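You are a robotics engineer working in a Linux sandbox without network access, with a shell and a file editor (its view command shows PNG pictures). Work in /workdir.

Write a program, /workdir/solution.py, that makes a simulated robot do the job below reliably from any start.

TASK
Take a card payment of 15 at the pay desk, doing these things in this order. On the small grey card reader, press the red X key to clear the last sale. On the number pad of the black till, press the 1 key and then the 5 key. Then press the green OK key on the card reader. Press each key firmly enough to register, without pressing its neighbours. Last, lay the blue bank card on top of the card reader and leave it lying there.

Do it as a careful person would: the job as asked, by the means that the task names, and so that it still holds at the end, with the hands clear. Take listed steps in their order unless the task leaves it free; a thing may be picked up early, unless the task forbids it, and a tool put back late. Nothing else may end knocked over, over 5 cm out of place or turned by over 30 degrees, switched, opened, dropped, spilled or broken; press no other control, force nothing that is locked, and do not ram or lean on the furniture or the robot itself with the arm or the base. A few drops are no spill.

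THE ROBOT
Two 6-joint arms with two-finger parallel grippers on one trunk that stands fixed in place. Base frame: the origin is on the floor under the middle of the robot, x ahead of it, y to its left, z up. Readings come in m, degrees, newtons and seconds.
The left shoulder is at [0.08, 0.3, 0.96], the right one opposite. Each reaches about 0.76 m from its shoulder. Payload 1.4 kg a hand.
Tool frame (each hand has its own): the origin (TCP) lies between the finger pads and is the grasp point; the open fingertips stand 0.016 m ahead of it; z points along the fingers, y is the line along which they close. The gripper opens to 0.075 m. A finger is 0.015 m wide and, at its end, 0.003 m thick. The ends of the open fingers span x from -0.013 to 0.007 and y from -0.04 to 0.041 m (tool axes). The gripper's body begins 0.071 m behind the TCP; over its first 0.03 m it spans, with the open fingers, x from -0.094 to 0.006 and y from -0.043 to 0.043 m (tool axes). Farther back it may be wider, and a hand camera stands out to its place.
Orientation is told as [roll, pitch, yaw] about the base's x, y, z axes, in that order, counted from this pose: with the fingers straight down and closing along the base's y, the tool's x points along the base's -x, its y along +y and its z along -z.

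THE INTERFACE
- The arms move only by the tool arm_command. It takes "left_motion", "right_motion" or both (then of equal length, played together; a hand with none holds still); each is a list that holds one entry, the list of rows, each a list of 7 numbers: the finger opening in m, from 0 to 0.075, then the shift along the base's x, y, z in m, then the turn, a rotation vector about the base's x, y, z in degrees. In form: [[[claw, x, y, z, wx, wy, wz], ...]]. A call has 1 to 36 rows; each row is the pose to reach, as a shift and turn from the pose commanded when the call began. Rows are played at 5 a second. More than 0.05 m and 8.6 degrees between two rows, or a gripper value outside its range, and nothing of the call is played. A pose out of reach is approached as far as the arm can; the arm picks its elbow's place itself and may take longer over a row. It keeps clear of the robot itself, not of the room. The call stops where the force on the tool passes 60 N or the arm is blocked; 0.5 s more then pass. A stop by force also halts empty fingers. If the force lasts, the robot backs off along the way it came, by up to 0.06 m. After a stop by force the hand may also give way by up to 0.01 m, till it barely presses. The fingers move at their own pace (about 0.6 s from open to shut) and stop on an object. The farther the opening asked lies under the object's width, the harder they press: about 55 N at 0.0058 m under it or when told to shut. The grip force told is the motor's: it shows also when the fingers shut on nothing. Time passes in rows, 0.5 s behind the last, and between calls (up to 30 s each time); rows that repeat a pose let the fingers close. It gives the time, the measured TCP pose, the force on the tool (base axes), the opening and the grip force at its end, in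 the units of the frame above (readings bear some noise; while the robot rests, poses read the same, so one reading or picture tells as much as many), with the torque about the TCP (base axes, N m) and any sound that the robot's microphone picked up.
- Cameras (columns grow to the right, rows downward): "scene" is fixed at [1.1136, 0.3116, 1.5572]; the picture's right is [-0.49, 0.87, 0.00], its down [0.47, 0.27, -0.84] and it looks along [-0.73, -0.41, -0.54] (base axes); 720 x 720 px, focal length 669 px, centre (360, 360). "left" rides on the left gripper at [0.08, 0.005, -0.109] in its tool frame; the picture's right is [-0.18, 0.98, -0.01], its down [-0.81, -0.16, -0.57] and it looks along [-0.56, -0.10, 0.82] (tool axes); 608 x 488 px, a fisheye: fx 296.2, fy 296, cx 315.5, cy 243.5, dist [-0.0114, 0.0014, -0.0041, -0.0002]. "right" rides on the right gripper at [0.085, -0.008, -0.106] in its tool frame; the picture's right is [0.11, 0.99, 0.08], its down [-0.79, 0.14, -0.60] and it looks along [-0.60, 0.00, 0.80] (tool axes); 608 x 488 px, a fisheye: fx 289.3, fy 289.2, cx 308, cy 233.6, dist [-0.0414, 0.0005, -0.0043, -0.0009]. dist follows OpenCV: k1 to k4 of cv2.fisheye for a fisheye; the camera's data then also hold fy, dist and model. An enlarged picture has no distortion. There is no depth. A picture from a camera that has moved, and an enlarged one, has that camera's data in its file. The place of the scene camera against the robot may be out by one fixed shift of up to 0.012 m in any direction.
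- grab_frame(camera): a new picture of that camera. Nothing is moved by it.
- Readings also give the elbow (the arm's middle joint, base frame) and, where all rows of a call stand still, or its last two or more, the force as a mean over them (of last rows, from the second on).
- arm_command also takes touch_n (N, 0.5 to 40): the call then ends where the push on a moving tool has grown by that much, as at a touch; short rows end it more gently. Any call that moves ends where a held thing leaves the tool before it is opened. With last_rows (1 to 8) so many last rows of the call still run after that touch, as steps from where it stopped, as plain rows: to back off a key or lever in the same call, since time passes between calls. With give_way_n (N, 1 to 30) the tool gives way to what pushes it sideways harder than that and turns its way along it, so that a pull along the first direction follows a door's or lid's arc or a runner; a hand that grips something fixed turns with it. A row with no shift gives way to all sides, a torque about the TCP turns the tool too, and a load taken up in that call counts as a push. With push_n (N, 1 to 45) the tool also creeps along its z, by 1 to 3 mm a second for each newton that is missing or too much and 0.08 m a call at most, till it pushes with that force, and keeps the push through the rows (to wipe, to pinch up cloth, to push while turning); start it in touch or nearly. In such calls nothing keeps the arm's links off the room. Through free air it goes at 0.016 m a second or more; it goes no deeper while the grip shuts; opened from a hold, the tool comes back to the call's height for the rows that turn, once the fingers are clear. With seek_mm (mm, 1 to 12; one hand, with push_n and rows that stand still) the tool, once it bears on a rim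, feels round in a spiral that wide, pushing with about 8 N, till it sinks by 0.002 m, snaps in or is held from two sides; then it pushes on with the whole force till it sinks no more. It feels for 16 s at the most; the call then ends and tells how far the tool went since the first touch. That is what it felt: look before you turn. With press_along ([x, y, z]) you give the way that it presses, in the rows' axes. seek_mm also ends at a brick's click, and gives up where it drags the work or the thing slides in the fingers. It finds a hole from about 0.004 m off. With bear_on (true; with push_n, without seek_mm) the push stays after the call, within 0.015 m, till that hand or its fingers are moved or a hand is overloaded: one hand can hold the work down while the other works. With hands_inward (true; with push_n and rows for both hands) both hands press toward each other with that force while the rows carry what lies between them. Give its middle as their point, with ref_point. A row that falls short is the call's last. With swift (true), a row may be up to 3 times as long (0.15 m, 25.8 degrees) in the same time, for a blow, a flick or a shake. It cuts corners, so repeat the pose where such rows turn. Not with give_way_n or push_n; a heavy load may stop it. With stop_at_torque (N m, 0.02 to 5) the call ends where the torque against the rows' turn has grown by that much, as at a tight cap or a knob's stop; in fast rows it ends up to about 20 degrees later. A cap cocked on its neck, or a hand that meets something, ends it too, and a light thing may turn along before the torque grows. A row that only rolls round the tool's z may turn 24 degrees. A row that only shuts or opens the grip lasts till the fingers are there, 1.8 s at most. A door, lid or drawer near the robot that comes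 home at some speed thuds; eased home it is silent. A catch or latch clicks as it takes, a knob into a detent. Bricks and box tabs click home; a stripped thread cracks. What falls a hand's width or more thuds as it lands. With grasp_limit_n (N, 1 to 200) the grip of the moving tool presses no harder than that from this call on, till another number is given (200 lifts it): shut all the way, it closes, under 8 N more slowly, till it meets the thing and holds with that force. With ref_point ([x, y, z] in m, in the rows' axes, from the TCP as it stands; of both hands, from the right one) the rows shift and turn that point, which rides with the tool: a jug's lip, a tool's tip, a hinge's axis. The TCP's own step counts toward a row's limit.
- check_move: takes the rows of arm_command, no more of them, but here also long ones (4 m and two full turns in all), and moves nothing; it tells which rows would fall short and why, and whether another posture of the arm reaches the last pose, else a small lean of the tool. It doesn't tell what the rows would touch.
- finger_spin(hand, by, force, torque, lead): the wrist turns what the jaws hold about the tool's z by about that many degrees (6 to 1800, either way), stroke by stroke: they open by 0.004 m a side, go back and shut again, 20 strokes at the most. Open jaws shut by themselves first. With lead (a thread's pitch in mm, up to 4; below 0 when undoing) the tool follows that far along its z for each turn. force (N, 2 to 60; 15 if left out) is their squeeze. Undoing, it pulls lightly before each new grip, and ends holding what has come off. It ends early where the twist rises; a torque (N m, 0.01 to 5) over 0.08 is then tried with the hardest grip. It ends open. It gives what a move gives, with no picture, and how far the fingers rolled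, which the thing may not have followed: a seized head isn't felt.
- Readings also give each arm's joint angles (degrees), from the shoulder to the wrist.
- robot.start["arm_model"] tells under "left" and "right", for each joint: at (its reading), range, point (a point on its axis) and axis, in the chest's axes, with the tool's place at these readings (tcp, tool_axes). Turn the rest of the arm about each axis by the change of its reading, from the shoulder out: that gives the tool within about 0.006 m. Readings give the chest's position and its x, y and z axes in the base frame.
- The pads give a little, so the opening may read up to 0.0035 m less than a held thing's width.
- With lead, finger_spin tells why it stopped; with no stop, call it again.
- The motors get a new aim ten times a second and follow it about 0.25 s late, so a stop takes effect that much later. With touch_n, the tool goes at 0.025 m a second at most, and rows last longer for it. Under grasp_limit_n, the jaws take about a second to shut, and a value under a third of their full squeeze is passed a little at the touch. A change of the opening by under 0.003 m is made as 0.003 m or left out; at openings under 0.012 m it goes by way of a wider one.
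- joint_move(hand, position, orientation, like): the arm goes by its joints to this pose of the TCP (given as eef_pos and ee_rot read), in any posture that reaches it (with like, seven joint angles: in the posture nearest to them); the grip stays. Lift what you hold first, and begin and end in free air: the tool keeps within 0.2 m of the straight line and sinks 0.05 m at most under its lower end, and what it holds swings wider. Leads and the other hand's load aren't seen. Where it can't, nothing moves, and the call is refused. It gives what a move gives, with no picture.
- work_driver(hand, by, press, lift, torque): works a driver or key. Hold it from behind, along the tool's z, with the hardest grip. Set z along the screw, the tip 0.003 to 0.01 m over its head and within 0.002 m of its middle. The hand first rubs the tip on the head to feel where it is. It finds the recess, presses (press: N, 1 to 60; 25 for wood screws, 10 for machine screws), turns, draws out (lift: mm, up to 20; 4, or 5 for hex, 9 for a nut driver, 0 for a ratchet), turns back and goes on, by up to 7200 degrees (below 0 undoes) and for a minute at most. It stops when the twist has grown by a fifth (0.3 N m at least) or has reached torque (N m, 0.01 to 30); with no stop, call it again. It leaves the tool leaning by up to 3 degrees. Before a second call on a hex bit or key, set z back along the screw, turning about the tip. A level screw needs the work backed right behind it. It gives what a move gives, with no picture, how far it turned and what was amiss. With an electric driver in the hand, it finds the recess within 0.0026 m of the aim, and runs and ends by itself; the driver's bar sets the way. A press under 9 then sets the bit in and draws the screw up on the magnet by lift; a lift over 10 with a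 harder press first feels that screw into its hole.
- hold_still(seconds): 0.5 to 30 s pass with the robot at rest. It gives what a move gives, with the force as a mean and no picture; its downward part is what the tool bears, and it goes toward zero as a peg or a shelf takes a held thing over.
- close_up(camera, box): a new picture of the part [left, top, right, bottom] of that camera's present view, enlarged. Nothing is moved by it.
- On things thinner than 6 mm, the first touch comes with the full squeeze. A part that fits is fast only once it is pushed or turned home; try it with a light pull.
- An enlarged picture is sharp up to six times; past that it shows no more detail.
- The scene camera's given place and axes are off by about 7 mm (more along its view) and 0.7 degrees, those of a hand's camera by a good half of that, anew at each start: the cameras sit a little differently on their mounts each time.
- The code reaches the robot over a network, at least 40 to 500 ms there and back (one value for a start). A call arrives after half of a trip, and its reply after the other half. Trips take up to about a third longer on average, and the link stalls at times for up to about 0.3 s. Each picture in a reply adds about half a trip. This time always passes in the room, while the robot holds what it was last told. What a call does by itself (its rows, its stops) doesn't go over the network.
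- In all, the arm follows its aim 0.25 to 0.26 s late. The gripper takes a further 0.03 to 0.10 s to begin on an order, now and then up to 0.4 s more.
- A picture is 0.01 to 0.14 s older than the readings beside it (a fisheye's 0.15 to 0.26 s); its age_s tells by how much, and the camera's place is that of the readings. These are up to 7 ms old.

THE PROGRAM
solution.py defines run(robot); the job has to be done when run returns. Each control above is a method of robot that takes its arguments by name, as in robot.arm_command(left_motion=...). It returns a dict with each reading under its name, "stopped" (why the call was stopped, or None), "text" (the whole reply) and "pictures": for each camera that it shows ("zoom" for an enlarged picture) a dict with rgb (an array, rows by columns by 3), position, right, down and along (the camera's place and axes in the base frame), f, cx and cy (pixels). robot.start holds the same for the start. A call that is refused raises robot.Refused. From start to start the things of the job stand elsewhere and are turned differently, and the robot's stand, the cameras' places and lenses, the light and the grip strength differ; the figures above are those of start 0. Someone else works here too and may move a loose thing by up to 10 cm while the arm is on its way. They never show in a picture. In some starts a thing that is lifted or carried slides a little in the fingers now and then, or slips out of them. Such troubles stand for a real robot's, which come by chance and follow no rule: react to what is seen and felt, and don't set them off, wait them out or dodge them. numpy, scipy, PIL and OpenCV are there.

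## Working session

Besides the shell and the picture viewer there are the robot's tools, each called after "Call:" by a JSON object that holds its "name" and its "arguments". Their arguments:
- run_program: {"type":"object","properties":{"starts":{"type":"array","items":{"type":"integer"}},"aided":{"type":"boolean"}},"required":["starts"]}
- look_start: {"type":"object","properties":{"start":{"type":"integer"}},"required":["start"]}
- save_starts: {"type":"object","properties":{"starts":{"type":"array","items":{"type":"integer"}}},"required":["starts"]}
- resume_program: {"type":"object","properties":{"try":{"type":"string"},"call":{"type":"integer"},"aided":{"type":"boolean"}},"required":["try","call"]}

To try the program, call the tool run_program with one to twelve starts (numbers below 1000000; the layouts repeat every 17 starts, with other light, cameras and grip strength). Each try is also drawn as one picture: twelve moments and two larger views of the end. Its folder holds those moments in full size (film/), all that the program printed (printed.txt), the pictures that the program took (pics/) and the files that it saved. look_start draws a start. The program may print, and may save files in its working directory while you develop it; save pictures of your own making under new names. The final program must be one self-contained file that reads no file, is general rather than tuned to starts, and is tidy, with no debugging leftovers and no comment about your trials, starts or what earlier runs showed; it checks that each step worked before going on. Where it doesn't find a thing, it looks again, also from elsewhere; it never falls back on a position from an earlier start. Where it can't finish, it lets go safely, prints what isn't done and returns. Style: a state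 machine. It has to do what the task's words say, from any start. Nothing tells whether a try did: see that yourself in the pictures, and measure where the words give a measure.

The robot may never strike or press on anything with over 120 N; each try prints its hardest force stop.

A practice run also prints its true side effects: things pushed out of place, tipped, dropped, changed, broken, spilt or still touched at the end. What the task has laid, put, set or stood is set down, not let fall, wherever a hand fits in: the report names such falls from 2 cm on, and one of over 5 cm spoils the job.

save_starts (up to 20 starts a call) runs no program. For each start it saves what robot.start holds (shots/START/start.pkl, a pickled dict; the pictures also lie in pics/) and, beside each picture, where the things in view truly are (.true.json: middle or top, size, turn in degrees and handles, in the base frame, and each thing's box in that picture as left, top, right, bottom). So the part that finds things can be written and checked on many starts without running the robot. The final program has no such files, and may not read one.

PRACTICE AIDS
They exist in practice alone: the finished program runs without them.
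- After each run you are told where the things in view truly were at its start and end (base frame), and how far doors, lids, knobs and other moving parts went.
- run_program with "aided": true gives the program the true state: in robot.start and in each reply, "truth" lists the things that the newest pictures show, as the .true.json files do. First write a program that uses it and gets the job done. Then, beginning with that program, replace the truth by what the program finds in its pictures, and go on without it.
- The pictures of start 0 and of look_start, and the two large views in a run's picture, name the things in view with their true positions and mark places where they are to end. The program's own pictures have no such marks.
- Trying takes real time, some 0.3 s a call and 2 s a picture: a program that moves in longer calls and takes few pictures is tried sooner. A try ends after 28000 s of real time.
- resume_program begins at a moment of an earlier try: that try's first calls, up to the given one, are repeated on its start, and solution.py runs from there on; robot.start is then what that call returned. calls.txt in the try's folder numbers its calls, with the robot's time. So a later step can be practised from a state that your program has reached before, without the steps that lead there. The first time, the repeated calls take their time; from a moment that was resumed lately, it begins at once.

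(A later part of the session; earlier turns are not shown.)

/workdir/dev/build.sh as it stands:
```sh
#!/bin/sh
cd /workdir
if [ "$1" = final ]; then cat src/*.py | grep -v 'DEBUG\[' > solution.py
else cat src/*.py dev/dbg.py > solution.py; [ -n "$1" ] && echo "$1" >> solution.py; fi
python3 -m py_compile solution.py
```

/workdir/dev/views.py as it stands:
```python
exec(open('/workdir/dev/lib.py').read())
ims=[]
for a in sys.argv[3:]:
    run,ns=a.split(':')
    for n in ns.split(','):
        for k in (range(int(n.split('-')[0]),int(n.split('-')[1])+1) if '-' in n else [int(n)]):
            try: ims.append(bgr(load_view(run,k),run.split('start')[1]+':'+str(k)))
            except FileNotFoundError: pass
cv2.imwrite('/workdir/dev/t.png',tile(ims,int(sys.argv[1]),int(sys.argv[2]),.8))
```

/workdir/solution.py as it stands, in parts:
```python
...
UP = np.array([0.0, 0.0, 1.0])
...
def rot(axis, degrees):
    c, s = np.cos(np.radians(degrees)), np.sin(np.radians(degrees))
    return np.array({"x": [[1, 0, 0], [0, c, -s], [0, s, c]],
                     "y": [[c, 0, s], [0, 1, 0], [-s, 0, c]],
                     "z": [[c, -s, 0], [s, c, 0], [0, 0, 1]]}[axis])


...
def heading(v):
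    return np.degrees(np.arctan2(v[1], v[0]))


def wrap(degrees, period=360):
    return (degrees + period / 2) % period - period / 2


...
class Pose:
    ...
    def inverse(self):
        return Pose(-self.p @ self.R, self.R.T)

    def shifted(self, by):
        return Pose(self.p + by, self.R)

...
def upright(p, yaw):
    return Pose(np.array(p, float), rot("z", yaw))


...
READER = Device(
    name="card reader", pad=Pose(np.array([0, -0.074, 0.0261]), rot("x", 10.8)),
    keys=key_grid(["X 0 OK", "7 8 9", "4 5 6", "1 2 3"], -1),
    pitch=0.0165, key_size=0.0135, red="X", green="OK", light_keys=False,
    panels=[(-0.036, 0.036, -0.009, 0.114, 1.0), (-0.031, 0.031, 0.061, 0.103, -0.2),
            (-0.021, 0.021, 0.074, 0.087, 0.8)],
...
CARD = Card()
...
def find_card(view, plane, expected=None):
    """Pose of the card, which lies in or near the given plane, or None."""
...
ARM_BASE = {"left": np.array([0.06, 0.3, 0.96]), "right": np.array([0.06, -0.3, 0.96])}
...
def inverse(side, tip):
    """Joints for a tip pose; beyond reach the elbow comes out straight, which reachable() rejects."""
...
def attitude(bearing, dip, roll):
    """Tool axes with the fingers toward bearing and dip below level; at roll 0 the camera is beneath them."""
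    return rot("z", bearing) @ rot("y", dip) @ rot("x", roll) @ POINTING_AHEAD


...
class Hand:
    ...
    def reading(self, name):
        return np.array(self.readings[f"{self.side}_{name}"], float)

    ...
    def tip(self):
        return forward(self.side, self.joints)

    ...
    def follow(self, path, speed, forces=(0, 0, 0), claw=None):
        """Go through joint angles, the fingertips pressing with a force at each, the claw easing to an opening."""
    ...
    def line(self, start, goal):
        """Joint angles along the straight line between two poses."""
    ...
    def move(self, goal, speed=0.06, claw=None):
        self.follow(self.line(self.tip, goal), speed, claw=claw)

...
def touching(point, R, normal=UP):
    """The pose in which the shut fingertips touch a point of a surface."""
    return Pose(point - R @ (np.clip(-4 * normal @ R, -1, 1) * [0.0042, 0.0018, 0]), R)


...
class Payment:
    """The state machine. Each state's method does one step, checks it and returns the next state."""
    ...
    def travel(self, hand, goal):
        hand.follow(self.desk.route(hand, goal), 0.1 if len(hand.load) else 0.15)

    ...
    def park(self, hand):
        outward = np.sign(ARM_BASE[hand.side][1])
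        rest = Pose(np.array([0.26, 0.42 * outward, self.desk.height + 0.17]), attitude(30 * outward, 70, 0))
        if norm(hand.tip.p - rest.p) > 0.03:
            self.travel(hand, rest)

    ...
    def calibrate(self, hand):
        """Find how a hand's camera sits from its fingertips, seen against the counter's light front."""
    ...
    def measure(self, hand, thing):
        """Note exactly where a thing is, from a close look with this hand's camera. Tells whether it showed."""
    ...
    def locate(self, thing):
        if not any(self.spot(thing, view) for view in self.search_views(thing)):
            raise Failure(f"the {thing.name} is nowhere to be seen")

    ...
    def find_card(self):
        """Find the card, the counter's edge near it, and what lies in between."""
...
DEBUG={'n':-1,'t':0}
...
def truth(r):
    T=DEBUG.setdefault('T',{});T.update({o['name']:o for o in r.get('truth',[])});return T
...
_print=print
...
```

Call:
{"name": "run_program", "arguments": {"starts": [0,1,2,4], "aided": true}}

```text
start 0: the program ran to its end; ended at 884 s after 480 calls; force stops 0; side effects: bank card on the floor; bank card was dropped, not set down; picture: runs/013_start0/film.png
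truly, at the start (base frame, m): card reader cancel key middle [0.557, -0.003, 0.924], slid to -0.0 (shut 0.0, open 0.002); till one key middle [0.65, -0.27, 1.061], slid to -0.0 (shut 0.0, open 0.002); till five key middle [0.672, -0.295, 1.068], slid to -0.0 (shut 0.0, open 0.002); card reader enter key middle [0.563, 0.029, 0.924], slid to -0.0 (shut 0.0, open 0.002); bank card middle [0.565, 0.144, 0.9], turned -175.0 degrees; card reader middle [0.488, 0.027, 0.926], turned 79.0 degrees; salad token middle [0.461, 0.325, 0.902], turned -66.0 degrees; salad token middle [0.532, 0.382, 0.902], turned -169.0 degrees; salad token middle [0.506, 0.444, 0.902], turned -104.0 degrees; salad token middle [0.506, 0.517, 0.902], turned -148.0 degrees; card reader five key middle [0.528, 0.019, 0.93], slid to -0.0 (shut 0.0, open 0.002); salad token middle [0.428, 0.629, 0.902], turned -131.0 degrees; till cash key middle [0.623, -0.414, 1.053], slid to -0.0 (shut 0.0, open 0.002); index card middle [0.603, 0.526, 0.901], turned -46.0 degrees
truly, at the end (base frame, m): card reader cancel key middle [0.557, -0.02, 0.924], slid to -0.0 (shut 0.0, open 0.002); till one key middle [0.65, -0.27, 1.061], slid to -0.0 (shut 0.0, open 0.002); till five key middle [0.672, -0.295, 1.068], slid to -0.0 (shut 0.0, open 0.002); card reader enter key middle [0.566, 0.012, 0.924], slid to -0.0 (shut 0.0, open 0.002); bank card middle [0.269, -0.104, 0.0], turned -143.0 degrees; card reader middle [0.491, 0.015, 0.926], turned 75.0 degrees; salad token middle [0.461, 0.325, 0.902], turned -66.0 degrees; salad token middle [0.506, 0.444, 0.902], turned -104.0 degrees; salad token middle [0.506, 0.517, 0.902], turned -148.0 degrees; salad token middle [0.532, 0.382, 0.902], turned -169.0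 degrees; salad token middle [0.428, 0.629, 0.902], turned -131.0 degrees; till cash key middle [0.623, -0.414, 1.053], slid to -0.0 (shut 0.0, open 0.002); index card middle [0.603, 0.526, 0.901], turned -46.0 degrees; till void key middle [0.691, -0.416, 1.075], slid to -0.0 (shut 0.0, open 0.002)
truly, parts that move: card reader cancel key slides from 0 (shut) to 2 (open) mm: -0 at the start, -0 to 2 on the way, -0 at the end; till one key slides from 0 (shut) to 2 (open) mm: -0 at the start, -0 to 2 on the way, -0 at the end; till five key slides from 0 (shut) to 2 (open) mm: -0 at the start, -0 to 2 on the way, -0 at the end; card reader enter key slides from 0 (shut) to 2 (open) mm: -0 at the start, -0 to 2 on the way, -0 at the end; card reader five key slides from 0 (shut) to 2 (open) mm: -0 at the start, -0 to -0 on the way, -0 at the end; till cash key slides from 0 (shut) to 2 (open) mm: -0 at the start, -0 to -0 on the way, -0 at the end; till void key slides from 0 (shut) to 2 (open) mm: -0 at the start, -0 to -0 on the way, -0 at the end; till cash drawer slides from 0 (shut) to 300 (open) mm: 0 at the start, 0 to 0 on the way, 0 at the end
Trouble while laying the card on the card reader: the left arm cannot reach the place
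Trouble while checking that the card lies on the card reader: the card does not show on the card reader
Trouble while checking that the card lies on the card reader: the card does not show on the card reader
Trouble while checking that the card lies on the card reader: the card does not show on the card reader
Trouble while checking that the card lies on the card reader: the card does not show on the card reader
Trouble while picking up the card: the fingers hold nothing
Trouble while finding the bank card: the bank card is nowhere to be seen
Trouble while finding the bank card: the bank card is nowhere to be seen
Trouble while sliding the card to the counter's edge: the left arm finds no posture for it
Trouble while finding the bank card: the bank card is nowhere to be seen
Trouble while finding the bank card: the bank card is nowhere to be seen
Trouble while finding the bank card: the bank card is nowhere to be seen
Trouble while finding the bank card: the bank card is nowhere to be seen
Not done: finding the bank card; sliding the card to the counter's edge; picking up the card; laying the card on the card reader; checking that the card lies on the card reader

start 1: the program ran to its end; ended at 645 s after 320 calls; force stops 0; side effects: bank card is still touched; picture: runs/013_start1/film.png
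truly, at the start (base frame, m): card reader cancel key middle [0.387, 0.107, 0.919], slid to -0.0 (shut 0.0, open 0.002); till one key middle [0.602, -0.317, 1.055], slid to -0.0 (shut 0.0, open 0.002); till five key middle [0.623, -0.342, 1.063], slid to -0.0 (shut 0.0, open 0.002); card reader enter key middle [0.375, 0.077, 0.919], slid to -0.0 (shut 0.0, open 0.002); bank card middle [0.521, 0.287, 0.895], turned -110.0 degrees; card reader middle [0.449, 0.065, 0.921], turned -112.0 degrees; salad token middle [0.38, 0.432, 0.897], turned -19.0 degrees; salad token middle [0.472, 0.336, 0.897], turned -77.0 degrees; salad token middle [0.471, 0.4, 0.897], turned -115.0 degrees; card reader five key middle [0.411, 0.08, 0.925], slid to -0.0 (shut 0.0, open 0.002); salad token middle [0.393, 0.518, 0.897], turned -150.0 degrees; salad token middle [0.487, 0.469, 0.897], turned 172.0 degrees; till cash key middle [0.57, -0.459, 1.048], slid to -0.0 (shut 0.0, open 0.002); till void key middle [0.639, -0.464, 1.07], slid to -0.0 (shut 0.0, open 0.002); index card middle [0.585, 0.575, 0.895], turned -97.0 degrees; till cash drawer middle [0.625, -0.344, 0.931], slid to 0.0 (shut 0.0, open 0.3)
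truly, at the end (base frame, m): card reader cancel key middle [0.387, 0.107, 0.919], slid to -0.0 (shut 0.0, open 0.002); till one key middle [0.602, -0.317, 1.055], slid to -0.0 (shut 0.0, open 0.002); till five key middle [0.623, -0.342, 1.063], slid to -0.0 (shut 0.0, open 0.002); card reader enter key middle [0.375, 0.077, 0.919], slid to -0.0 (shut 0.0, open 0.002); bank card middle [0.28, 0.421, 1.028], turned -153.0 degrees; card reader middle [0.449, 0.065, 0.921], turned -112.0 degrees; salad token middle [0.38, 0.432, 0.897], turned -19.0 degrees; salad token middle [0.393, 0.518, 0.897], turned -150.0 degrees; salad token middle [0.471, 0.4, 0.897], turned -115.0 degrees; salad token middle [0.472, 0.336, 0.897], turned -77.0 degrees; salad token middle [0.487, 0.469, 0.897], turned 172.0 degrees; till cash key middle [0.57, -0.459, 1.048], slid to -0.0 (shut 0.0, open 0.002); till void key middle [0.639, -0.464, 1.07], slid to -0.0 (shut 0.0, open 0.002); card reader five key middle [0.411, 0.08, 0.925], slid to -0.0 (shut 0.0, open 0.002); index card middle [0.585, 0.575, 0.895], turned -97.0 degrees; till cash drawer middle [0.625, -0.344, 0.931], slid to 0.0 (shut 0.0, open 0.3)
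truly, parts that move: card reader cancel key slides from 0 (shut) to 2 (open) mm: -0 at the start, -0 to 2 on the way, -0 at the end; till one key slides from 0 (shut) to 2 (open) mm: -0 at the start, -0 to 2 on the way, -0 at the end; till five key slides from 0 (shut) to 2 (open) mm: -0 at the start, -0 to 2 on the way, -0 at the end; card reader enter key slides from 0 (shut) to 2 (open) mm: -0 at the start, -0 to 2 on the way, -0 at the end; card reader five key slides from 0 (shut) to 2 (open) mm: -0 at the start, -0 to -0 on the way, -0 at the end; till cash key slides from 0 (shut) to 2 (open) mm: -0 at the start, -0 to -0 on the way, -0 at the end; till void key slides from 0 (shut) to 2 (open) mm: -0 at the start, -0 to -0 on the way, -0 at the end; till cash drawer slides from 0 (shut) to 300 (open) mm: 0 at the start, 0 to 0 on the way, 0 at the end
Trouble while pressing X on the card reader: the card reader is not where it was seen before
Trouble while laying the card on the card reader: the left arm cannot reach the place
Trouble while checking that the card lies on the card reader: the card does not show on the card reader
Trouble while sliding the card to the counter's edge: the left arm finds no posture for it
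Trouble while finding the bank card: the bank card is nowhere to be seen
Trouble while sliding the card to the counter's edge: there is no way to slide the card to the edge
Trouble while sliding the card to the counter's edge: the left arm finds no posture for it
Trouble while sliding the card to the counter's edge: the left arm finds no posture for it
Trouble while sliding the card to the counter's edge: the left arm finds no posture for it
Trouble while sliding the card to the counter's edge: there is no way to slide the card to the edge
Not done: sliding the card to the counter's edge; picking up the card; laying the card on the card reader; checking that the card lies on the card reader

start 2: the program ran to its end; ended at 230 s after 113 calls; force stops 0; side effects: none; picture: runs/013_start2/film.png
truly, at the start (base frame, m): card reader cancel key middle [0.664, 0.166, 0.927], slid to -0.0 (shut 0.0, open 0.002); till one key middle [0.617, -0.203, 1.064], slid to -0.0 (shut 0.0, open 0.002); till five key middle [0.639, -0.228, 1.071], slid to -0.0 (shut 0.0, open 0.002); card reader enter key middle [0.632, 0.174, 0.927], slid to -0.0 (shut 0.0, open 0.002); bank card middle [0.449, 0.159, 0.903], turned -23.0 degrees; card reader middle [0.63, 0.099, 0.929], turned 166.0 degrees; salad token middle [0.425, 0.386, 0.905], turned -62.0 degrees; salad token middle [0.46, 0.465, 0.905], turned -138.0 degrees; salad token middle [0.473, 0.526, 0.905], turned 99.0 degrees; salad token middle [0.434, 0.605, 0.905], turned -151.0 degrees; index card middle [0.572, 0.503, 0.904], turned -130.0 degrees; till cash key middle [0.588, -0.346, 1.056], slid to -0.0 (shut 0.0, open 0.002); card reader five key middle [0.64, 0.139, 0.933], slid to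 -0.0 (shut 0.0, open 0.002); rubber stamp middle [0.724, 0.334, 0.942], turned -72.0 degrees; till void key middle [0.656, -0.349, 1.078], slid to -0.0 (shut 0.0, open 0.002)
truly, at the end (base frame, m): card reader cancel key middle [0.665, 0.166, 0.927], slid to -0.0 (shut 0.0, open 0.002); till one key middle [0.617, -0.203, 1.064], slid to -0.0 (shut 0.0, open 0.002); till five key middle [0.639, -0.228, 1.071], slid to -0.0 (shut 0.0, open 0.002); card reader enter key middle [0.633, 0.174, 0.927], slid to -0.0 (shut 0.0, open 0.002); bank card middle [0.623, 0.109, 0.94], turned -8.0 degrees; card reader middle [0.63, 0.099, 0.929], turned 166.0 degrees; salad token middle [0.425, 0.386, 0.905], turned -62.0 degrees; salad token middle [0.46, 0.465, 0.905], turned -138.0 degrees; salad token middle [0.473, 0.526, 0.905], turned 99.0 degrees; salad token middle [0.434, 0.605, 0.905], turned -151.0 degrees; till cash key middle [0.588, -0.346, 1.056], slid to -0.0 (shut 0.0, open 0.002); index card middle [0.572, 0.503, 0.904], turned -130.0 degrees; till void key middle [0.656, -0.349, 1.078], slid to -0.0 (shut 0.0, open 0.002); salad token middle [0.48, 0.702, 0.905], turned -67.0 degrees; till cash drawer middle [0.641, -0.23, 0.939], slid to 0.0 (shut 0.0, open 0.3)
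truly, parts that move: card reader cancel key slides from 0 (shut) to 2 (open) mm: -0 at the start, -0 to 2 on the way, -0 at the end; till one key slides from 0 (shut) to 2 (open) mm: -0 at the start, -0 to 2 on the way, -0 at the end; till five key slides from 0 (shut) to 2 (open) mm: -0 at the start, -0 to 2 on the way, -0 at the end; card reader enter key slides from 0 (shut) to 2 (open) mm: -0 at the start, -0 to 2 on the way, -0 at the end; till cash key slides from 0 (shut) to 2 (open) mm: -0 at the start, -0 to -0 on the way, -0 at the end; card reader five key slides from 0 (shut) to 2 (open) mm: -0 at the start, -0 to -0 on the way, -0 at the end; till void key slides from 0 (shut) to 2 (open) mm: -0 at the start, -0 to -0 on the way, -0 at the end; till cash drawer slides from 0 (shut) to 300 (open) mm: 0 at the start, 0 to 0 on the way, 0 at the end
The payment is taken and the card lies on the card reader.

start 4: the program ran to its end; ended at 249 s after 123 calls; force stops 0; side effects: none; picture: runs/013_start4/film.png
truly, at the start (base frame, m): card reader cancel key middle [0.441, 0.136, 0.923], slid to -0.0 (shut 0.0, open 0.002); till one key middle [0.637, -0.306, 1.06], slid to -0.0 (shut 0.0, open 0.002); till five key middle [0.657, -0.333, 1.067], slid to -0.0 (shut 0.0, open 0.002); card reader enter key middle [0.427, 0.107, 0.923], slid to -0.0 (shut 0.0, open 0.002); bank card middle [0.536, 0.246, 0.899], turned 80.0 degrees; card reader middle [0.5, 0.089, 0.925], turned -116.0 degrees; salad token middle [0.455, 0.434, 0.901], turned -71.0 degrees; salad token middle [0.523, 0.34, 0.901], turned -55.0 degrees; card reader five key middle [0.463, 0.107, 0.929], slid to -0.0 (shut 0.0, open 0.002); salad token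 middle [0.556, 0.432, 0.901], turned 175.0 degrees; salad token middle [0.53, 0.542, 0.901], turned -14.0 degrees; till cash key middle [0.598, -0.447, 1.052], slid to -0.0 (shut 0.0, open 0.002); salad token middle [0.57, 0.586, 0.901], turned -103.0 degrees; till void key middle [0.667, -0.454, 1.074], slid to -0.0 (shut 0.0, open 0.002)
truly, at the end (base frame, m): card reader cancel key middle [0.444, 0.135, 0.923], slid to -0.0 (shut 0.0, open 0.002); till one key middle [0.637, -0.306, 1.06], slid to -0.0 (shut 0.0, open 0.002); till five key middle [0.657, -0.333, 1.067], slid to -0.0 (shut 0.0, open 0.002); card reader enter key middle [0.429, 0.106, 0.923], slid to -0.0 (shut 0.0, open 0.002); bank card middle [0.486, 0.091, 0.935], turned 47.0 degrees; card reader middle [0.502, 0.088, 0.925], turned -117.0 degrees; salad token middle [0.455, 0.434, 0.901], turned -71.0 degrees; salad token middle [0.523, 0.34, 0.901], turned -55.0 degrees; salad token middle [0.556, 0.432, 0.901], turned 175.0 degrees; till cash key middle [0.598, -0.447, 1.052], slid to -0.0 (shut 0.0, open 0.002); salad token middle [0.53, 0.542, 0.901], turned -14.0 degrees; card reader five key middle [0.466, 0.106, 0.929], slid to -0.0 (shut 0.0, open 0.002); salad token middle [0.57, 0.586, 0.901], turned -103.0 degrees; till void key middle [0.667, -0.454, 1.074], slid to -0.0 (shut 0.0, open 0.002); till cash drawer middle [0.659, -0.334, 0.935], slid to 0.0 (shut 0.0, open 0.3)
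truly, parts that move: card reader cancel key slides from 0 (shut) to 2 (open) mm: -0 at the start, -0 to 2 on the way, -0 at the end; till one key slides from 0 (shut) to 2 (open) mm: -0 at the start, -0 to 2 on the way, -0 at the end; till five key slides from 0 (shut) to 2 (open) mm: -0 at the start, -0 to 2 on the way, -0 at the end; card reader enter key slides from 0 (shut) to 2 (open) mm: -0 at the start, -0 to 2 on the way, -0 at the end; card reader five key slides from 0 (shut) to 2 (open) mm: -0 at the start, -0 to -0 on the way, -0 at the end; till cash key slides from 0 (shut) to 2 (open) mm: -0 at the start, -0 to -0 on the way, -0 at the end; till void key slides from 0 (shut) to 2 (open) mm: -0 at the start, -0 to -0 on the way, -0 at the end; till cash drawer slides from 0 (shut) to 300 (open) mm: 0 at the start, 0 to 0 on the way, 0 at the end
Trouble while picking up the card: the bank card did not show clearly where it was expected
Trouble while laying the card on the card reader: the left arm cannot reach the place
The payment is taken and the card lies on the card reader.
```

```bash
cd /workdir && for s in 0 1 4; do echo "#### $s"; grep -n 'fingers\|aim\|press' runs/013_start$s/log.txt | cut -c1-75 | head -26; awk '/== TAKE_CARD/{f=1} f' runs/013_start$s/log.txt | grep -v 'spot' | head -42 | cut -c1-170; done
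```

```text
#### 0
2:  2.8 fingers right [ 2.4 -1.2 -1.9] 0.55
3:  5.5 fingers right [ 2.5 -1.7 -1.8] 0.77
4: 11.1 fingers left [-6.   6.4  4. ] 0.81
9: 24.5 aim [543.   -6.1 924.2] [-0.2  0.9 15.9]
11: 27.3 aim [542.6  -4.7 925. ] [ 0.1 -0.1  7. ]
14: 29.5   pressed 1 [ 1.4 -2.8 -6.4] [-2.6  1.9  5.9] {'card reader cancel
15: 29.5   press pic 5
19: 45.8 aim [ 652.6 -260.  1065.3] [ 0.6 -0.3 22.5]
21: 47.6 aim [ 652.7 -260.2 1064.8] [0.6 0.1 9.7]
24: 49.8   pressed 1 [ 0.6 -1.4 -3.3] [-3.1 -0.5 10.3] {'card reader cancel
25: 49.8   press pic 8
29: 56.7 aim [ 675.4 -284.1 1073.4] [ 1.   0.9 21.3]
31: 59.5 aim [ 675.  -284.4 1072.8] [1.1 1.  9.8]
34: 61.7   pressed 2 [ 1.6 -0.7 -5. ] [-6.6 -0.1  7.8] {'card reader cancel
35: 61.7   press pic 11
39: 78.9 aim [553.3  30.  922.8] [ 1.4  0.5 15.4]
41: 82.7 aim [551.   29.9 923.4] [ 1.3 -0.5  4.8]
44: 85.0   pressed 2 [ 4.4 -2.5 -6. ] [-1.8  1.7  6.9] {'card reader cancel
45: 85.0   press pic 14
245:554.8 !! Trouble while picking up the card: the fingers hold nothing
128.3 == TAKE_CARD
128.3 plan 7.1 [-56.4 -12.1 157.7  -7.5  41.3  53.7]
134.3   measure bank card v25 [355.  167.3 900.8] -4 0.94
138.5 grasp err [-0.8 -0.5 -0.3]
141.3    lagging [12.6 -5.  32. ] [-1.9  1.1  4.9]
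141.3   held 0.0 54.7 42.4 [-2.7 13.5 47.9]
144.8 == LAY_CARD
144.8 plan 5.8 [-13.5  13.7 126.6 -15.1 -55.3 110.2]
144.8 plan 3.1 [-27.2  10.7  83.   48.6 -17.2 101.1]
149.3   measure card reader v26 [478.3  29.7 896.3] 79 0.75
156.5   held 0.0 53.7 42.4 [16.5  6.9 37.8]
159.5 !! Trouble while laying the card on the card reader: the left arm cannot reach the place
159.5 == CHECK_CARD
159.5 plan 0.0 [-39.5  16.1  71.8  52.2   4.2  84.9]
163.8 on deck 0.88 0.05 [108. -64.   0.] -25.0
163.8 plan 0.4 [-26.9  16.7  73.8  49.7  -4.2 -85. ]
170.2 on deck 0.92 0.05 [ 92. -56.   0.] -25.0
170.2 !! Trouble while checking that the card lies on the card reader: the card does not show on the card reader
170.2 == FIND_CARD
170.2 plan 1.3 [-39.8   9.   65.6  81.5  18.7 -35.8]
175.3 == SLIDE_CARD
175.3 slide 3.7 [230. +16.j  14.+136.j] 53 -53
175.3 plan 1.6 [-18.2  43.6  61.1  45.4   2.9 -35. ]
180.0   measure bank card v30 [569.3 111.6 899.4] 53 1.0
194.5   measure bank card v31 [455.1 181.5 900.3] 19 1.0
194.5 == SLIDE_CARD
194.5 slide 2.1 [117. +83.j  14.+103.j] 20 -20
194.5 plan 0.0 [-16.4  29.6  80.8  54.9   3.  -11.1]
197.6   measure bank card v32 [455.1 180.3 898.7] 19 0.97
206.7   measure bank card v33 [384.1 197.5 899.4] 2 1.0
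206.7 == SLIDE_CARD
206.7 slide 1.5 [46.+98.j 14.+98.j] 3 -3
206.7 plan 0.0 [-17.2  13.6 103.2  48.2   0.7  -2.7]
208.8   measure bank card v34 [384.8 199.3 898.9] 3 0.95
208.8 edge -5.8 -0.7 1.43
216.1   measure bank card v36 [355.5 199.4 899.5] -3 0.94
216.1 == SLIDE_CARD
216.1 slide 1.4 [23.-0.j 14.-0.j] -2 2
216.1 plan 0.0 [-18.3   7.7 110.3  47.   -0.7   2.8]
217.8   measure bank card v37 [356.  201.2 898.1] -3 0.95
217.8 edge 0.2 -0.8 1.06
217.8 == TAKE_CARD
#### 1
2:  2.8 fingers right [-9.1 -2.6  6.9] 0.25
3:  5.5 fingers right [-5.6 -1.4  0.9] 0.56
4: 11.3 fingers left [2.5 1.  1.8] 0.59
9: 21.7 !! Trouble while pressing X on the card reader: the card reader is 
13: 26.6 aim [378.  102.3 925.2] [-0.3 -0.8 19.5]
15: 28.6 aim [377.8 104.  924. ] [ 0.3 -0.5  6.9]
17: 30.2   pressed 1 [-0.2 -1.  -3.6] [-1.2  0.6  8.2] {'card reader cancel
18: 30.2   press pic 6
22: 47.7 aim [ 602.4 -308.8 1062.9] [-0.8 -1.8 17. ]
24: 49.8 aim [ 602.3 -310.3 1063.2] [ 0.1 -0.5  8.2]
27: 51.9   pressed 1 [ 2.9  0.5 -4.6] [ 0.  -0.9  9.9] {'card reader cancel
28: 51.9   press pic 9
32: 58.7 aim [ 623.2 -337.1 1069.9] [-1.3  0.5 22.3]
34: 60.8 aim [ 623.6 -335.7 1070. ] [-0.3 -0.2  8.6]
37: 63.0   pressed 2 [ 1.9  0.6 -4.4] [-7.1  0.7  5.2] {'card reader cancel
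38: 63.0   press pic 12
42: 78.2 aim [362.1  68.1 922.6] [ 0.3  0.9 19. ]
44: 80.1 aim [361.9  72.6 922.1] [-0.1  1.   9.8]
46: 81.8 aim [362.3  73.7 922.1] [ 0.4 -0.3  7.5]
48: 83.5   pressed 2 [-0.5 -0.5 -3.8] [-1.4 -0.2  8.8] {'card reader cancel
49: 83.5   press pic 16
395.9 == TAKE_CARD
395.9 plan 8.9 [-53.6  -9.7 150.5  23.4  52.3  19.7]
401.8   measure bank card v72 [323. 255. 898.] 23 1.0
407.4 grasp err [0.  0.8 0.7]
410.2    lagging [12.7  3.3 31.1] [-1.4 -2.9  8.1]
410.2   held 0.0 60.3 45.1 [-4.4 10.5 44.5]
413.9 == LAY_CARD
413.9 plan 7.9 [-59.4  47.7  63.2  82.7  69.1 -24.5]
413.9 plan 2.1 [-58.8  20.2  90.4  44.9  56.3  18.8]
417.1   measure card reader v73 [435.   66.8 897.8] -112 0.77
425.5   held 0.0 59.1 45.1 [-7.7 -2.3 43.4]
430.6 !! Trouble while laying the card on the card reader: the left arm cannot reach the place
430.6 == CHECK_CARD
430.6 plan 0.0 [-39.   13.6  68.6  68.    3.6  83.8]
437.7 on deck 0.03 0.14 [  2. -18.   0.] 85.0
437.7 plan 0.0 [-24.7  12.6  72.7  64.9  -3.6 -83.8]
444.1 on deck 0.04 0.13 [  2. -16.   0.] 85.0
444.1 !! Trouble while checking that the card lies on the card reader: the card does not show on the card reader
444.1 == FIND_CARD
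444.1 plan 6.8 [ 53.   24.6  52.5  74.9 -11.3  20.2]
451.6 == SLIDE_CARD
451.6 slide 9.2 [547.+174.j 110.+334.j  14.+114.j] -11 11
451.6 !! Trouble while sliding the card to the counter's edge: the left arm finds no posture for it
451.6 == FIND_CARD
505.3 !! Trouble while finding the bank card: the bank card is nowhere to be seen
505.3 == FIND_CARD
523.8 plan 13.3 [-54.6  21.8  49.1  79.4   4.8  -8.3]
526.1 == SLIDE_CARD
526.1 !! Trouble while sliding the card to the counter's edge: there is no way to slide the card to the edge
526.1 == FIND_CARD
550.6 plan 5.7 [-55.7  22.8  47.2  82.5  12.5 -22.6]
557.0 == SLIDE_CARD
557.0 slide 7.0 [618.-115.j 618. -75.j  14.  +5.j] -45 45
557.0 !! Trouble while sliding the card to the counter's edge: the left arm finds no posture for it
557.0 == FIND_CARD
575.4 plan 13.2 [-53.9  21.8  49.2  79.4   4.4  -7.7]
578.0 == SLIDE_CARD
578.0 slide 87.1 [260.-455.j 110.-615.j  14.-275.j] 66 90
578.0 !! Trouble while sliding the card to the counter's edge: the left arm finds no posture for it
578.0 == FIND_CARD
596.4 plan 11.9 [-54.3  19.4  52.3  80.6  11.9 -21.3]
597.8 == SLIDE_CARD
#### 4
2:  2.9 fingers right [ 1.9 -1.2  2.8] 0.19
3:  5.8 fingers right [ 1.4 -1.3  2.5] 0.27
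4: 10.0 fingers right [ 1.2 -1.   3.2] 0.35
5: 12.2 fingers right [ 0.8 -1.   3.4] 0.39
6: 15.1 fingers right [ 1.1 -1.1  3.1] 0.37
7: 20.5 fingers left [ 6.4  1.9 -6.1] 0.33
8: 23.4 fingers left [ 6.2  1.5 -4. ] 0.8
13: 36.7 aim [444.5 149.4 926. ] [ 0.1 -1.  18.5]
15: 39.0 aim [444.5 150.  926.1] [ 0.2 -1.3  6.9]
17: 40.6   pressed 1 [ 1.1 -0.2 -3.6] [ 0.6 -1.1  9.1] {'card reader cancel
18: 40.6   press pic 9
22: 58.4 aim [ 639.4 -309.5 1065.4] [-0.2  0.3 19.1]
24: 62.1 aim [ 639.1 -310.9 1065.5] [-0.8  0.4  9.9]
27: 64.5   pressed 1 [-0.1 -0.4 -5.3] [-8.3  1.2  7. ] {'card reader cancel
28: 64.5   press pic 12
32: 71.8 aim [ 658.5 -338.5 1073. ] [-0.9 -0.7 19.9]
34: 73.8 aim [ 658.3 -338.2 1072.3] [-0.7 -0.7  6.6]
37: 76.1   pressed 2 [-0.5  0.4 -5.4] [-3.6 -0.4  9.6] {'card reader cancel
38: 76.1   press pic 15
42: 91.6 aim [426.5 115.4 925.9] [ 0.8 -0.4 19.7]
44: 93.7 aim [426.9 117.8 925.3] [ 0.8 -0.8  7.7]
46: 95.4   pressed 2 [-0.5 -1.2 -3.3] [-2.3  1.   7.1] {'card reader cancel
47: 95.4   press pic 18
181.9 == TAKE_CARD
181.9 plan 5.8 [ 24.9 -19.2 163.  -14.5 -21.7 -73.2]
187.6   measure bank card v37 None None 0.0
187.6 !! Trouble while picking up the card: the bank card did not show clearly where it was expected
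187.6 == FIND_CARD
187.6 plan 0.8 [ 4.9  7.  66.8 80.2 -2.2  4.4]
194.9 == SLIDE_CARD
194.9 slide 1.4 [21.-0.j 14.-0.j] 0 0
194.9 plan 0.0 [  3.7  15.1 101.8  48.1   0.5  -1.8]
198.2   measure bank card v39 [403.7 324.  898.1] -3 1.0
198.2 edge -2.2 -3.6 0.99
198.2 == TAKE_CARD
198.2 plan 6.6 [ -4.  -26.2 163.4  -7.2   1.   89.1]
203.4   measure bank card v41 [404.5 326.  897.9] -4 0.95
207.6 grasp err [-1.   0.7 -1.1]
210.6    lagging [23.3  1.1 40.7] [-3.4  0.7  4. ]
210.6   held 0.0 54.0 41.5 [-13.1   8.7  36.6]
213.3 == LAY_CARD
213.3 plan 5.3 [-48.3  50.6  55.2  76.2  68.1 -13.2]
213.3 plan 2.0 [-47.1  25.   82.   43.8  52.7  24.2]
219.7   measure card reader v42 [500.8  99.4 898.1] -116 0.75
227.2   held 0.0 53.4 41.5 [-10.4  -4.2  27.3]
235.1 !! Trouble while laying the card on the card reader: the left arm cannot reach the place
235.1 == CHECK_CARD
235.1 plan 0.0 [-31.3  12.9  75.5  51.8   4.4  84.8]
242.5 on deck 0.31 0.36 [  4. -14.   0.] -15.0
248.5 offsets [-0.   0.2  0.1  0.9  3.5  2.3] [-0.   0.  -0.  -0.2 -1.4 -1.7] cpu 17.22
248.5 !! The payment is taken and the card lies on the card reader.
```

View /workdir/runs/013_start1/film.png

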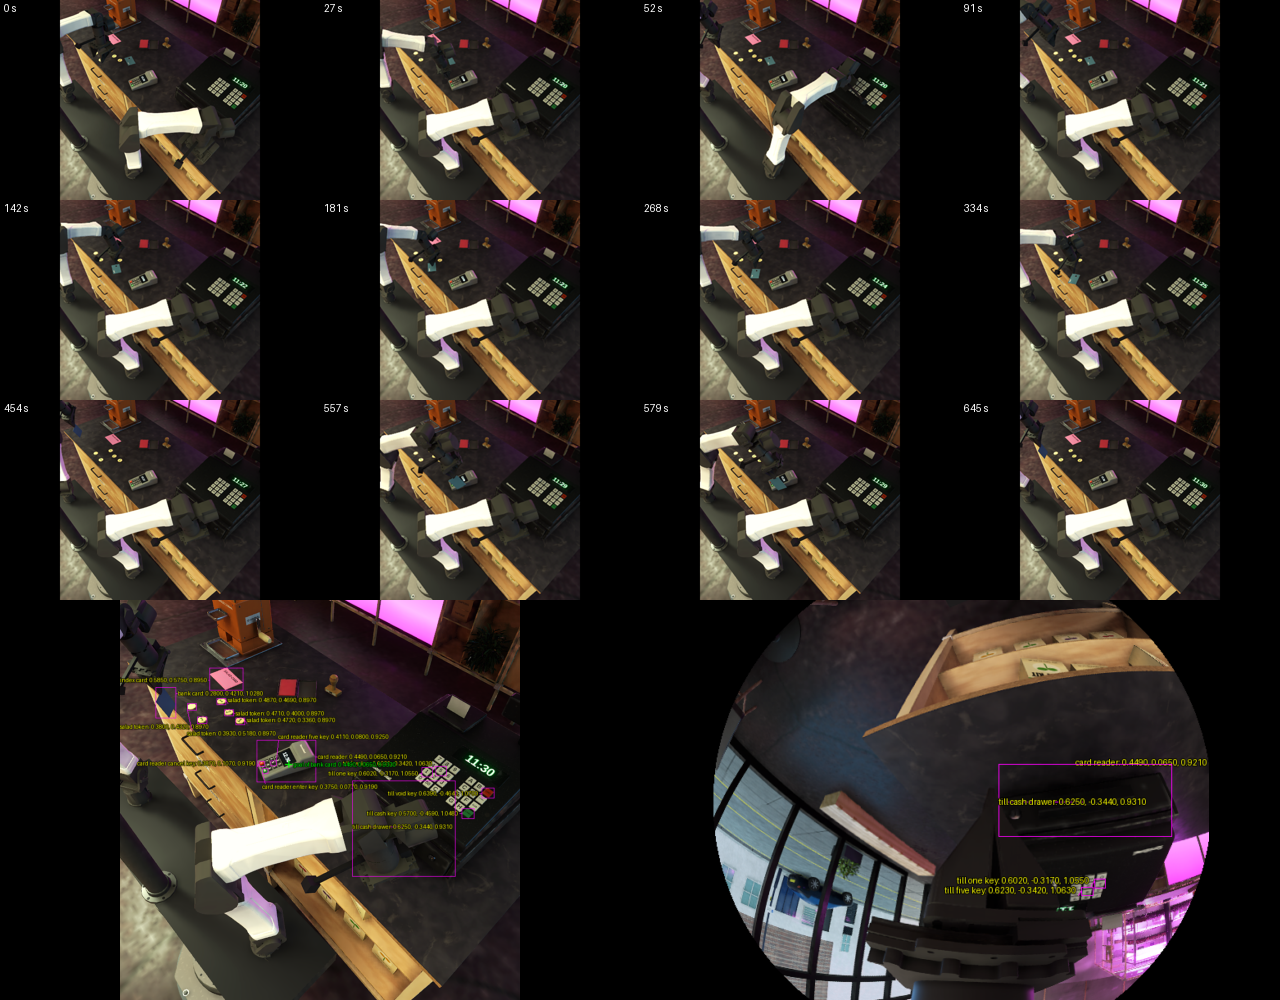

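```bash
cd /workdir; awk '/== SLIDE_CARD/{f=1} /== TAKE_CARD/{exit} f' runs/013_start1/log.txt | grep 'slide\|!!' | cut -c1-120; echo; awk '$1>217' runs/013_start0/log.txt | grep -v 'spot\|== SLIDE\|slide\|edge' | awk '$1<560' | grep -B0 'held\|!!\|deck\|reader\|LAY\|TAKE\|told\|lagg' | cut -c1-130
```

```text
 91.4 slide 3.8 [195. -26.j 195. -66.j  14.-146.j] 74 -74
105.3 slide 3.5 [192. -53.j  14.-153.j] 73 -61
121.4 slide 3.7 [100.-101.j  60. -21.j  14.-141.j] 69 -69
138.9 slide 3.6 [ 72. -36.j 110.-116.j  14. -96.j] 66 -54
152.9 slide 3.6 [113.-57.j  60.+23.j  14.-77.j] 64 -64
170.5 slide 3.4 [73. +11.j 60. +51.j 14.-109.j] 61 -61
183.5 slide 3.2 [67. +27.j 14.-113.j] 61 -49
200.1 slide 3.4 [ 30.-100.j 110.-100.j  14.-140.j] 58 -58
214.7 slide 3.2 [92.  -1.j 14.+159.j] 56 -56
235.1 slide 2.8 [48.+95.j 14.-25.j] 52 -40
251.6 slide 3.1 [26.-92.j 60.-52.j 14.+48.j] 49 -49
265.2 slide 3.1 [52.+27.j 60.+67.j 14.-53.j] 49 -49
277.7 slide 2.8 [58.+27.j 14.-73.j] 48 -36
292.6 slide 2.7 [30.-76.j 14.+84.j] 46 -46
313.9 slide 2.5 [21.+121.j 14. -19.j] 40 -40
329.9 slide 2.5 [20.-107.j 14. +33.j] 37 -37
351.5 slide 2.4 [17.+118.j 14.  -2.j] 33 -33
366.8 slide 2.3 [19. -90.j 14.-150.j] 30 -18
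378.9 slide 2.3 [19.-42.j 14.+18.j] 28 -16
393.1 slide 2.1 [18.+47.j 14.-33.j] 27 -27

217.8 == TAKE_CARD
--
230.5   held 0.0 55.6 41.1 [-5.5 24.7 47.2]
233.6 == LAY_CARD
--
238.1   measure card reader v40 [477.5  19.2 897.1] 75 0.74
245.4   held 0.0 54.3 41.1 [13.5  5.9 42.4]
--
259.0 on deck 0.94 0.05 [102. -54.   0.] -20.0
--
263.8 on deck 0.9 0.05 [102. -60.   0.] -20.0
263.8 !! Trouble while checking that the card lies on the card reader: the card does not show on the card reader
--
284.5    lagging [ 15.7 -11.2  23.5] [ 4.7 -2.   4.3]
--
328.2 == TAKE_CARD
--
342.6    lagging [10.7 -1.1 29.5] [-1.8  1.8  4.8]
342.6   held 0.0 54.8 42.1 [-3.  12.  47.9]
345.8 == LAY_CARD
--
352.3   measure card reader v56 [477.1  18.1 897.9] 75 0.74
360.3   held 0.0 53.6 42.1 [13.7  4.9 40.1]
--
375.9 on deck 0.93 0.05 [120. -52.   0.] 0.0
--
379.6 on deck 0.85 0.05 [ 84. -46.   0.] -30.0
379.6 !! Trouble while checking that the card lies on the card reader: the card does not show on the card reader
--
437.4 == TAKE_CARD
--
450.7   held 0.0 54.8 39.1 [-6.2 15.7 46.1]
454.1 == LAY_CARD
--
460.7   measure card reader v72 [477.   18.  898.7] 75 0.76
467.7   held 0.0 54.1 39.1 [11.9  4.8 39.6]
--
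482.8 on deck 0.92 0.05 [102. -56.   0.] -35.0
--
488.3 on deck 0.95 0.05 [112. -48.   0.] -30.0
488.3 !! Trouble while checking that the card lies on the card reader: the card does not show on the card reader
--
536.4 == TAKE_CARD
--
548.8    told: ['heard: thud, thud']
550.2   held 0.0 42.6 39.5 [-285.8 -774.   451.6]
554.8 !! Trouble while picking up the card: the fingers hold nothing
```

```bash
cd /workdir && python3 dev/views.py 6 300 013_start0:5,8,11,14,26 013_start1:6,9,12,16,73 013_start4:4,9,12,15,18,36,37,42
```

```text
(no output)
```

View /workdir/dev/t.png

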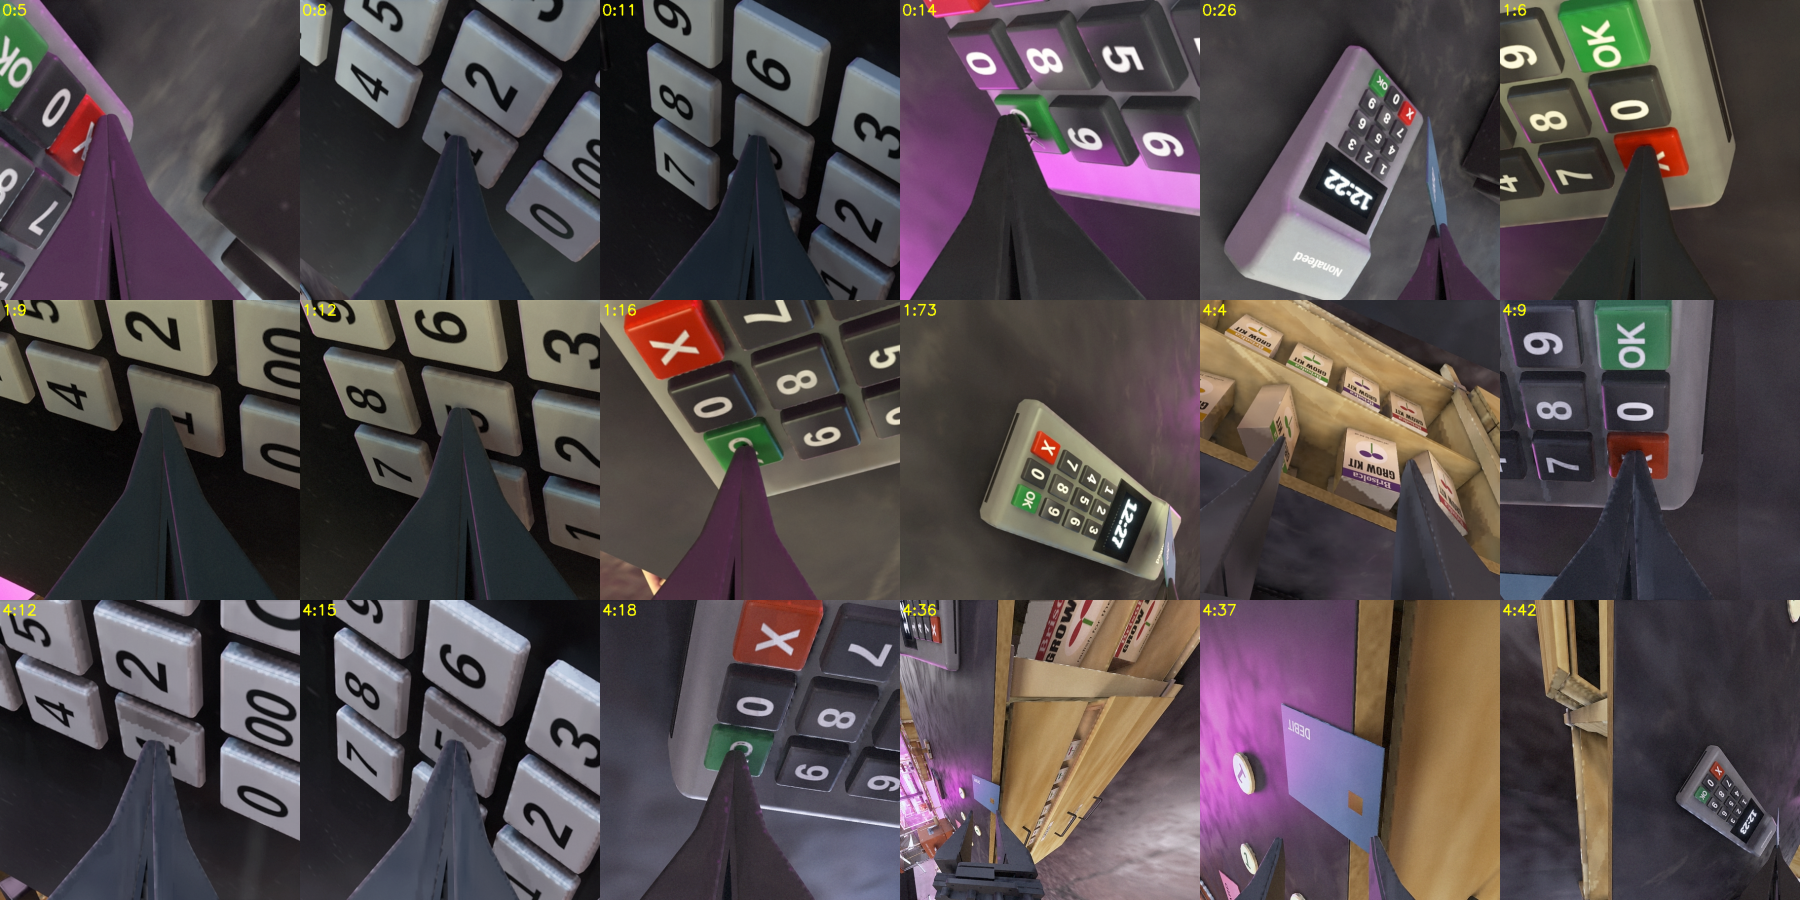

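```bash
cd /workdir && awk '$1>520 && $1<556' runs/013_start0/log.txt | grep -v 'spot' | cut -c1-130; grep offsets runs/013_start*/log.txt; for s in 2 4; do awk '/== SLIDE_CARD/{f=1} /== TAKE_CARD/{exit} f' runs/013_start$s/log.txt | grep 'slide\|plan' | cut -c1-120; echo; done;  awk '/== SLIDE_CARD/{f=1} /== TAKE_CARD/{exit} f' runs/013_start1/log.txt | grep 'plan' | head -5; sed -n 88,112p runs/013_start0/calls.txt | cut -c1-100
```

```text
524.8   measure bank card v79 [381.2 175.1 900.8] -3 0.95
524.8 == SLIDE_CARD
524.8 slide 1.6 [44.+91.j 14.+91.j] -2 2
524.8 plan 0.0 [-20.8  14.5 101.8  48.7  -1.    3.6]
526.7   measure bank card v80 [380.8 177.2 900.4] -3 0.95
526.7 edge -4.9 -1.0 1.41
534.5   measure bank card v82 [355.  176.  900.9] 1 0.94
534.5 == SLIDE_CARD
534.5 slide 1.4 [23.-2.j 14.-2.j] 2 -2
534.5 plan 0.0 [-22.3   9.3 108.2  47.6   0.6  -2.3]
536.4   measure bank card v83 [354.5 175.8 900.3] 1 0.95
536.4 edge -0.7 -1.3 1.06
536.4 == TAKE_CARD
536.4 plan 9.0 [-56.6 -11.8 155.8  -2.7  44.3  48.8]
542.6   measure bank card v85 [354.6 178.4 902. ] 1 0.94
547.3 grasp err [ 0.3  0.7 -1. ]
548.8    told: ['heard: thud, thud']
550.2   held 0.0 42.6 39.5 [-285.8 -774.   451.6]
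554.8 !! Trouble while picking up the card: the fingers hold nothing
554.8 == FIND_CARD
runs/013_start0/log.txt:882.8 offsets [ 0.  -0.2  0.7  3.6  0.9  0.4] [ 0.  -0.  -0.1 -0.2  1.7  0.5] cpu 88.98
runs/013_start1/log.txt:644.8 offsets [ 0.  -0.1  0.7  3.7  1.6 -4.2] [-0.  -0.3 -0.1  0.2  1.2  1.4] cpu 69.33
runs/013_start2/log.txt:230.2 offsets [-0.  -0.2  0.6  1.  -0.2 -0.5] [-0.   0.5  0.6  1.7 -1.6 -1.3] cpu 14.57
runs/013_start4/log.txt:248.5 offsets [-0.   0.2  0.1  0.9  3.5  2.3] [-0.   0.  -0.  -0.2 -1.4 -1.7] cpu 17.22
111.0 slide 2.3 [128. -5.j  14.+15.j] -20 20
111.0 plan 0.0 [-20.5  27.1  85.1  53.2  -3.4  12.8]
126.9 slide 1.8 [65.+7.j 14.+7.j] -10 10
126.9 plan 0.0 [-22.   13.2 103.3  48.8  -2.5   9.2]
140.7 slide 1.5 [32.-2.j 14.-2.j] -2 2
140.7 plan 0.0 [-24.    6.9 110.5  47.6  -1.    3.6]
152.7 slide 1.4 [26.-2.j 14.-2.j] -1 1
152.7 plan 0.0 [-24.2   6.1 111.2  47.6  -0.7   2.5]
164.4 slide 1.4 [25.-1.j 14.-1.j] -1 1
164.4 plan 0.0 [-24.2   6.1 111.3  47.6  -0.6   2.3]
175.6 slide 1.4 [25.-2.j 14.-2.j] -1 1
175.6 plan 0.0 [-24.3   6.1 111.3  47.6  -0.6   2.3]

102.9 slide 4.0 [155. +25.j 155. -15.j  14.+125.j] 85 -73
102.9 plan 0.3 [ -2.8  39.5  65.9  55.9   7.2 -35.4]
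116.7 slide 3.9 [159. -20.j  60. +60.j  14.+140.j] 80 -68
116.7 plan 0.4 [ -7.8  41.3  63.2  56.2   5.4 -30. ]
135.0 slide 3.0 [71. +57.j 60. +17.j 14.+137.j] 52 -52
135.0 plan 0.0 [ 1.  25.4 87.7 52.1  1.8 -6.7]
147.9 slide 2.5 [69.-30.j 14.+70.j] 46 -34
147.9 plan 0.0 [ -3.7  25.3  87.7  54.2   7.8 -30.6]
166.7 slide 1.8 [23.+96.j 14.+36.j] 18 -18
166.7 plan 0.0 [11.9 17.3 98.7 49.2  2.2 -8.2]
179.7 slide 1.3 [19.-49.j 14.-49.j] 1 -1
179.7 plan 0.0 [  4.   14.6 102.2  48.2   0.4  -1.4]

 91.4 plan 0.1 [-0.9 39.3 65.9 59.9  1.8 -6.8]
105.3 plan 0.0 [ -4.4  38.9  67.1  60.2   5.9 -22.8]
121.4 plan 0.0 [-12.3  18.8  97.3  50.3   6.5 -25.2]
138.9 plan 0.0 [ -2.1  11.4 107.1  46.8   3.  -11.5]
152.9 plan 0.0 [-11.2  19.3  96.3  50.9   6.7 -26.1]
88 156.5 s arm_command
89 157.9 s arm_command
90 159.5 s arm_command
91 163.8 s arm_command
92 163.9 s close_up
93 170.2 s arm_command
94 170.3 s close_up
95 170.9 s grab_frame
96 175.3 s arm_command
97 175.3 s grab_frame
98 180.0 s arm_command
99 180.1 s close_up
100 182.1 s arm_command
101 189.9 s arm_command
102 191.9 s arm_command
103 194.5 s arm_command
104 194.6 s close_up
105 197.6 s arm_command
106 197.7 s close_up
107 199.9 s arm_command
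108 204.1 s arm_command
109 206.7 s arm_command
110 206.8 s close_up
111 208.8 s arm_command
112 208.9 s close_up
```

```bash
cd /workdir && cat > dev/x5.py <<'E'
def run(robot):
    j=Payment(robot);DEBUG['job']=j;truth(robot.start)
    hand,desk=j.left,j.desk
    j.calibrate(hand);j.park(hand);j.locate(READER);j.find_card()
    def tc(): t=DEBUG['T']['bank card'];return np.array(t['centre']),t['yaw']
    sg=1
    for k,(fw,lat,F,op) in enumerate([(15,0,4,0),(15,0,4,0),(15,-4,4,0),(15,4,4,0),(15,-10,4,0),(15,10,4,0),(15,0,9,0),(15,0,2,0),(4,0,4,0),(0,0,4,0),(0,0,9,0),(-6,0,4,0),(35,0,4,0),(15,0,8,.012),(15,0,8,.025)]):
        card=desk.places[CARD];way=np.array([-0.07*sg,0,0]);tw=30*sg;sg=-sg
        b=heading(card.p-ARM_BASE['left'])
        R=rot('z',b)@rot('x',lat)@attitude(0,90-fw,0)
        touch=card.p-.002*UP
        first,last=touching(touch,rot('z',-tw/2)@R),touching(touch+way,rot('z',tw/2)@R)
        hand.claw=op
        try:
            j.travel(hand,first.shifted(.04*UP))
            if k<2: j.measure(hand,CARD);card=desk.places[CARD];touch=card.p-.002*UP;first,last=touching(touch,first.R),touching(touch+way,last.R)
            p0,y0=tc()
            stroke, force, free = hand.line(first, last), -F * UP, np.zeros(3)
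            hand.move(first.shifted(0.008 * UP))
            hand.follow([inverse('left', first)] * 3, 0.04, [free] + [force] * 2);a=hand.tip.p;f0=hand.reading('contact_force')
            hand.follow(stroke, 0.04, force);e=hand.tip.p;f1=hand.reading('contact_force');p1,y1=tc()
            lift = hand.line(hand.tip, hand.tip.shifted(0.04 * UP))
            hand.follow([hand.joints] * 2 + lift, 0.05, [force] + [free] * (len(lift) + 1))
            p2,y2=tc()
            _print((fw,lat,F,op),'land',(a-first.p)*1e3,'tip',(e-a)*1e3,'card',(p1-p0)[:2]*1e3,'turn %.0f'%(wrap(y1-y0)*np.sign(tw)),'lift',(p2-p1)[:2]*1e3,f1-f0)
            desk.places[CARD]=upright(card.p+p2-p0,card.yaw+wrap(y2-y0))
        except Failure as e: _print(k,e)
E
dev/build.sh; cat dev/x5.py >> solution.py
```

```text
(no output)
```

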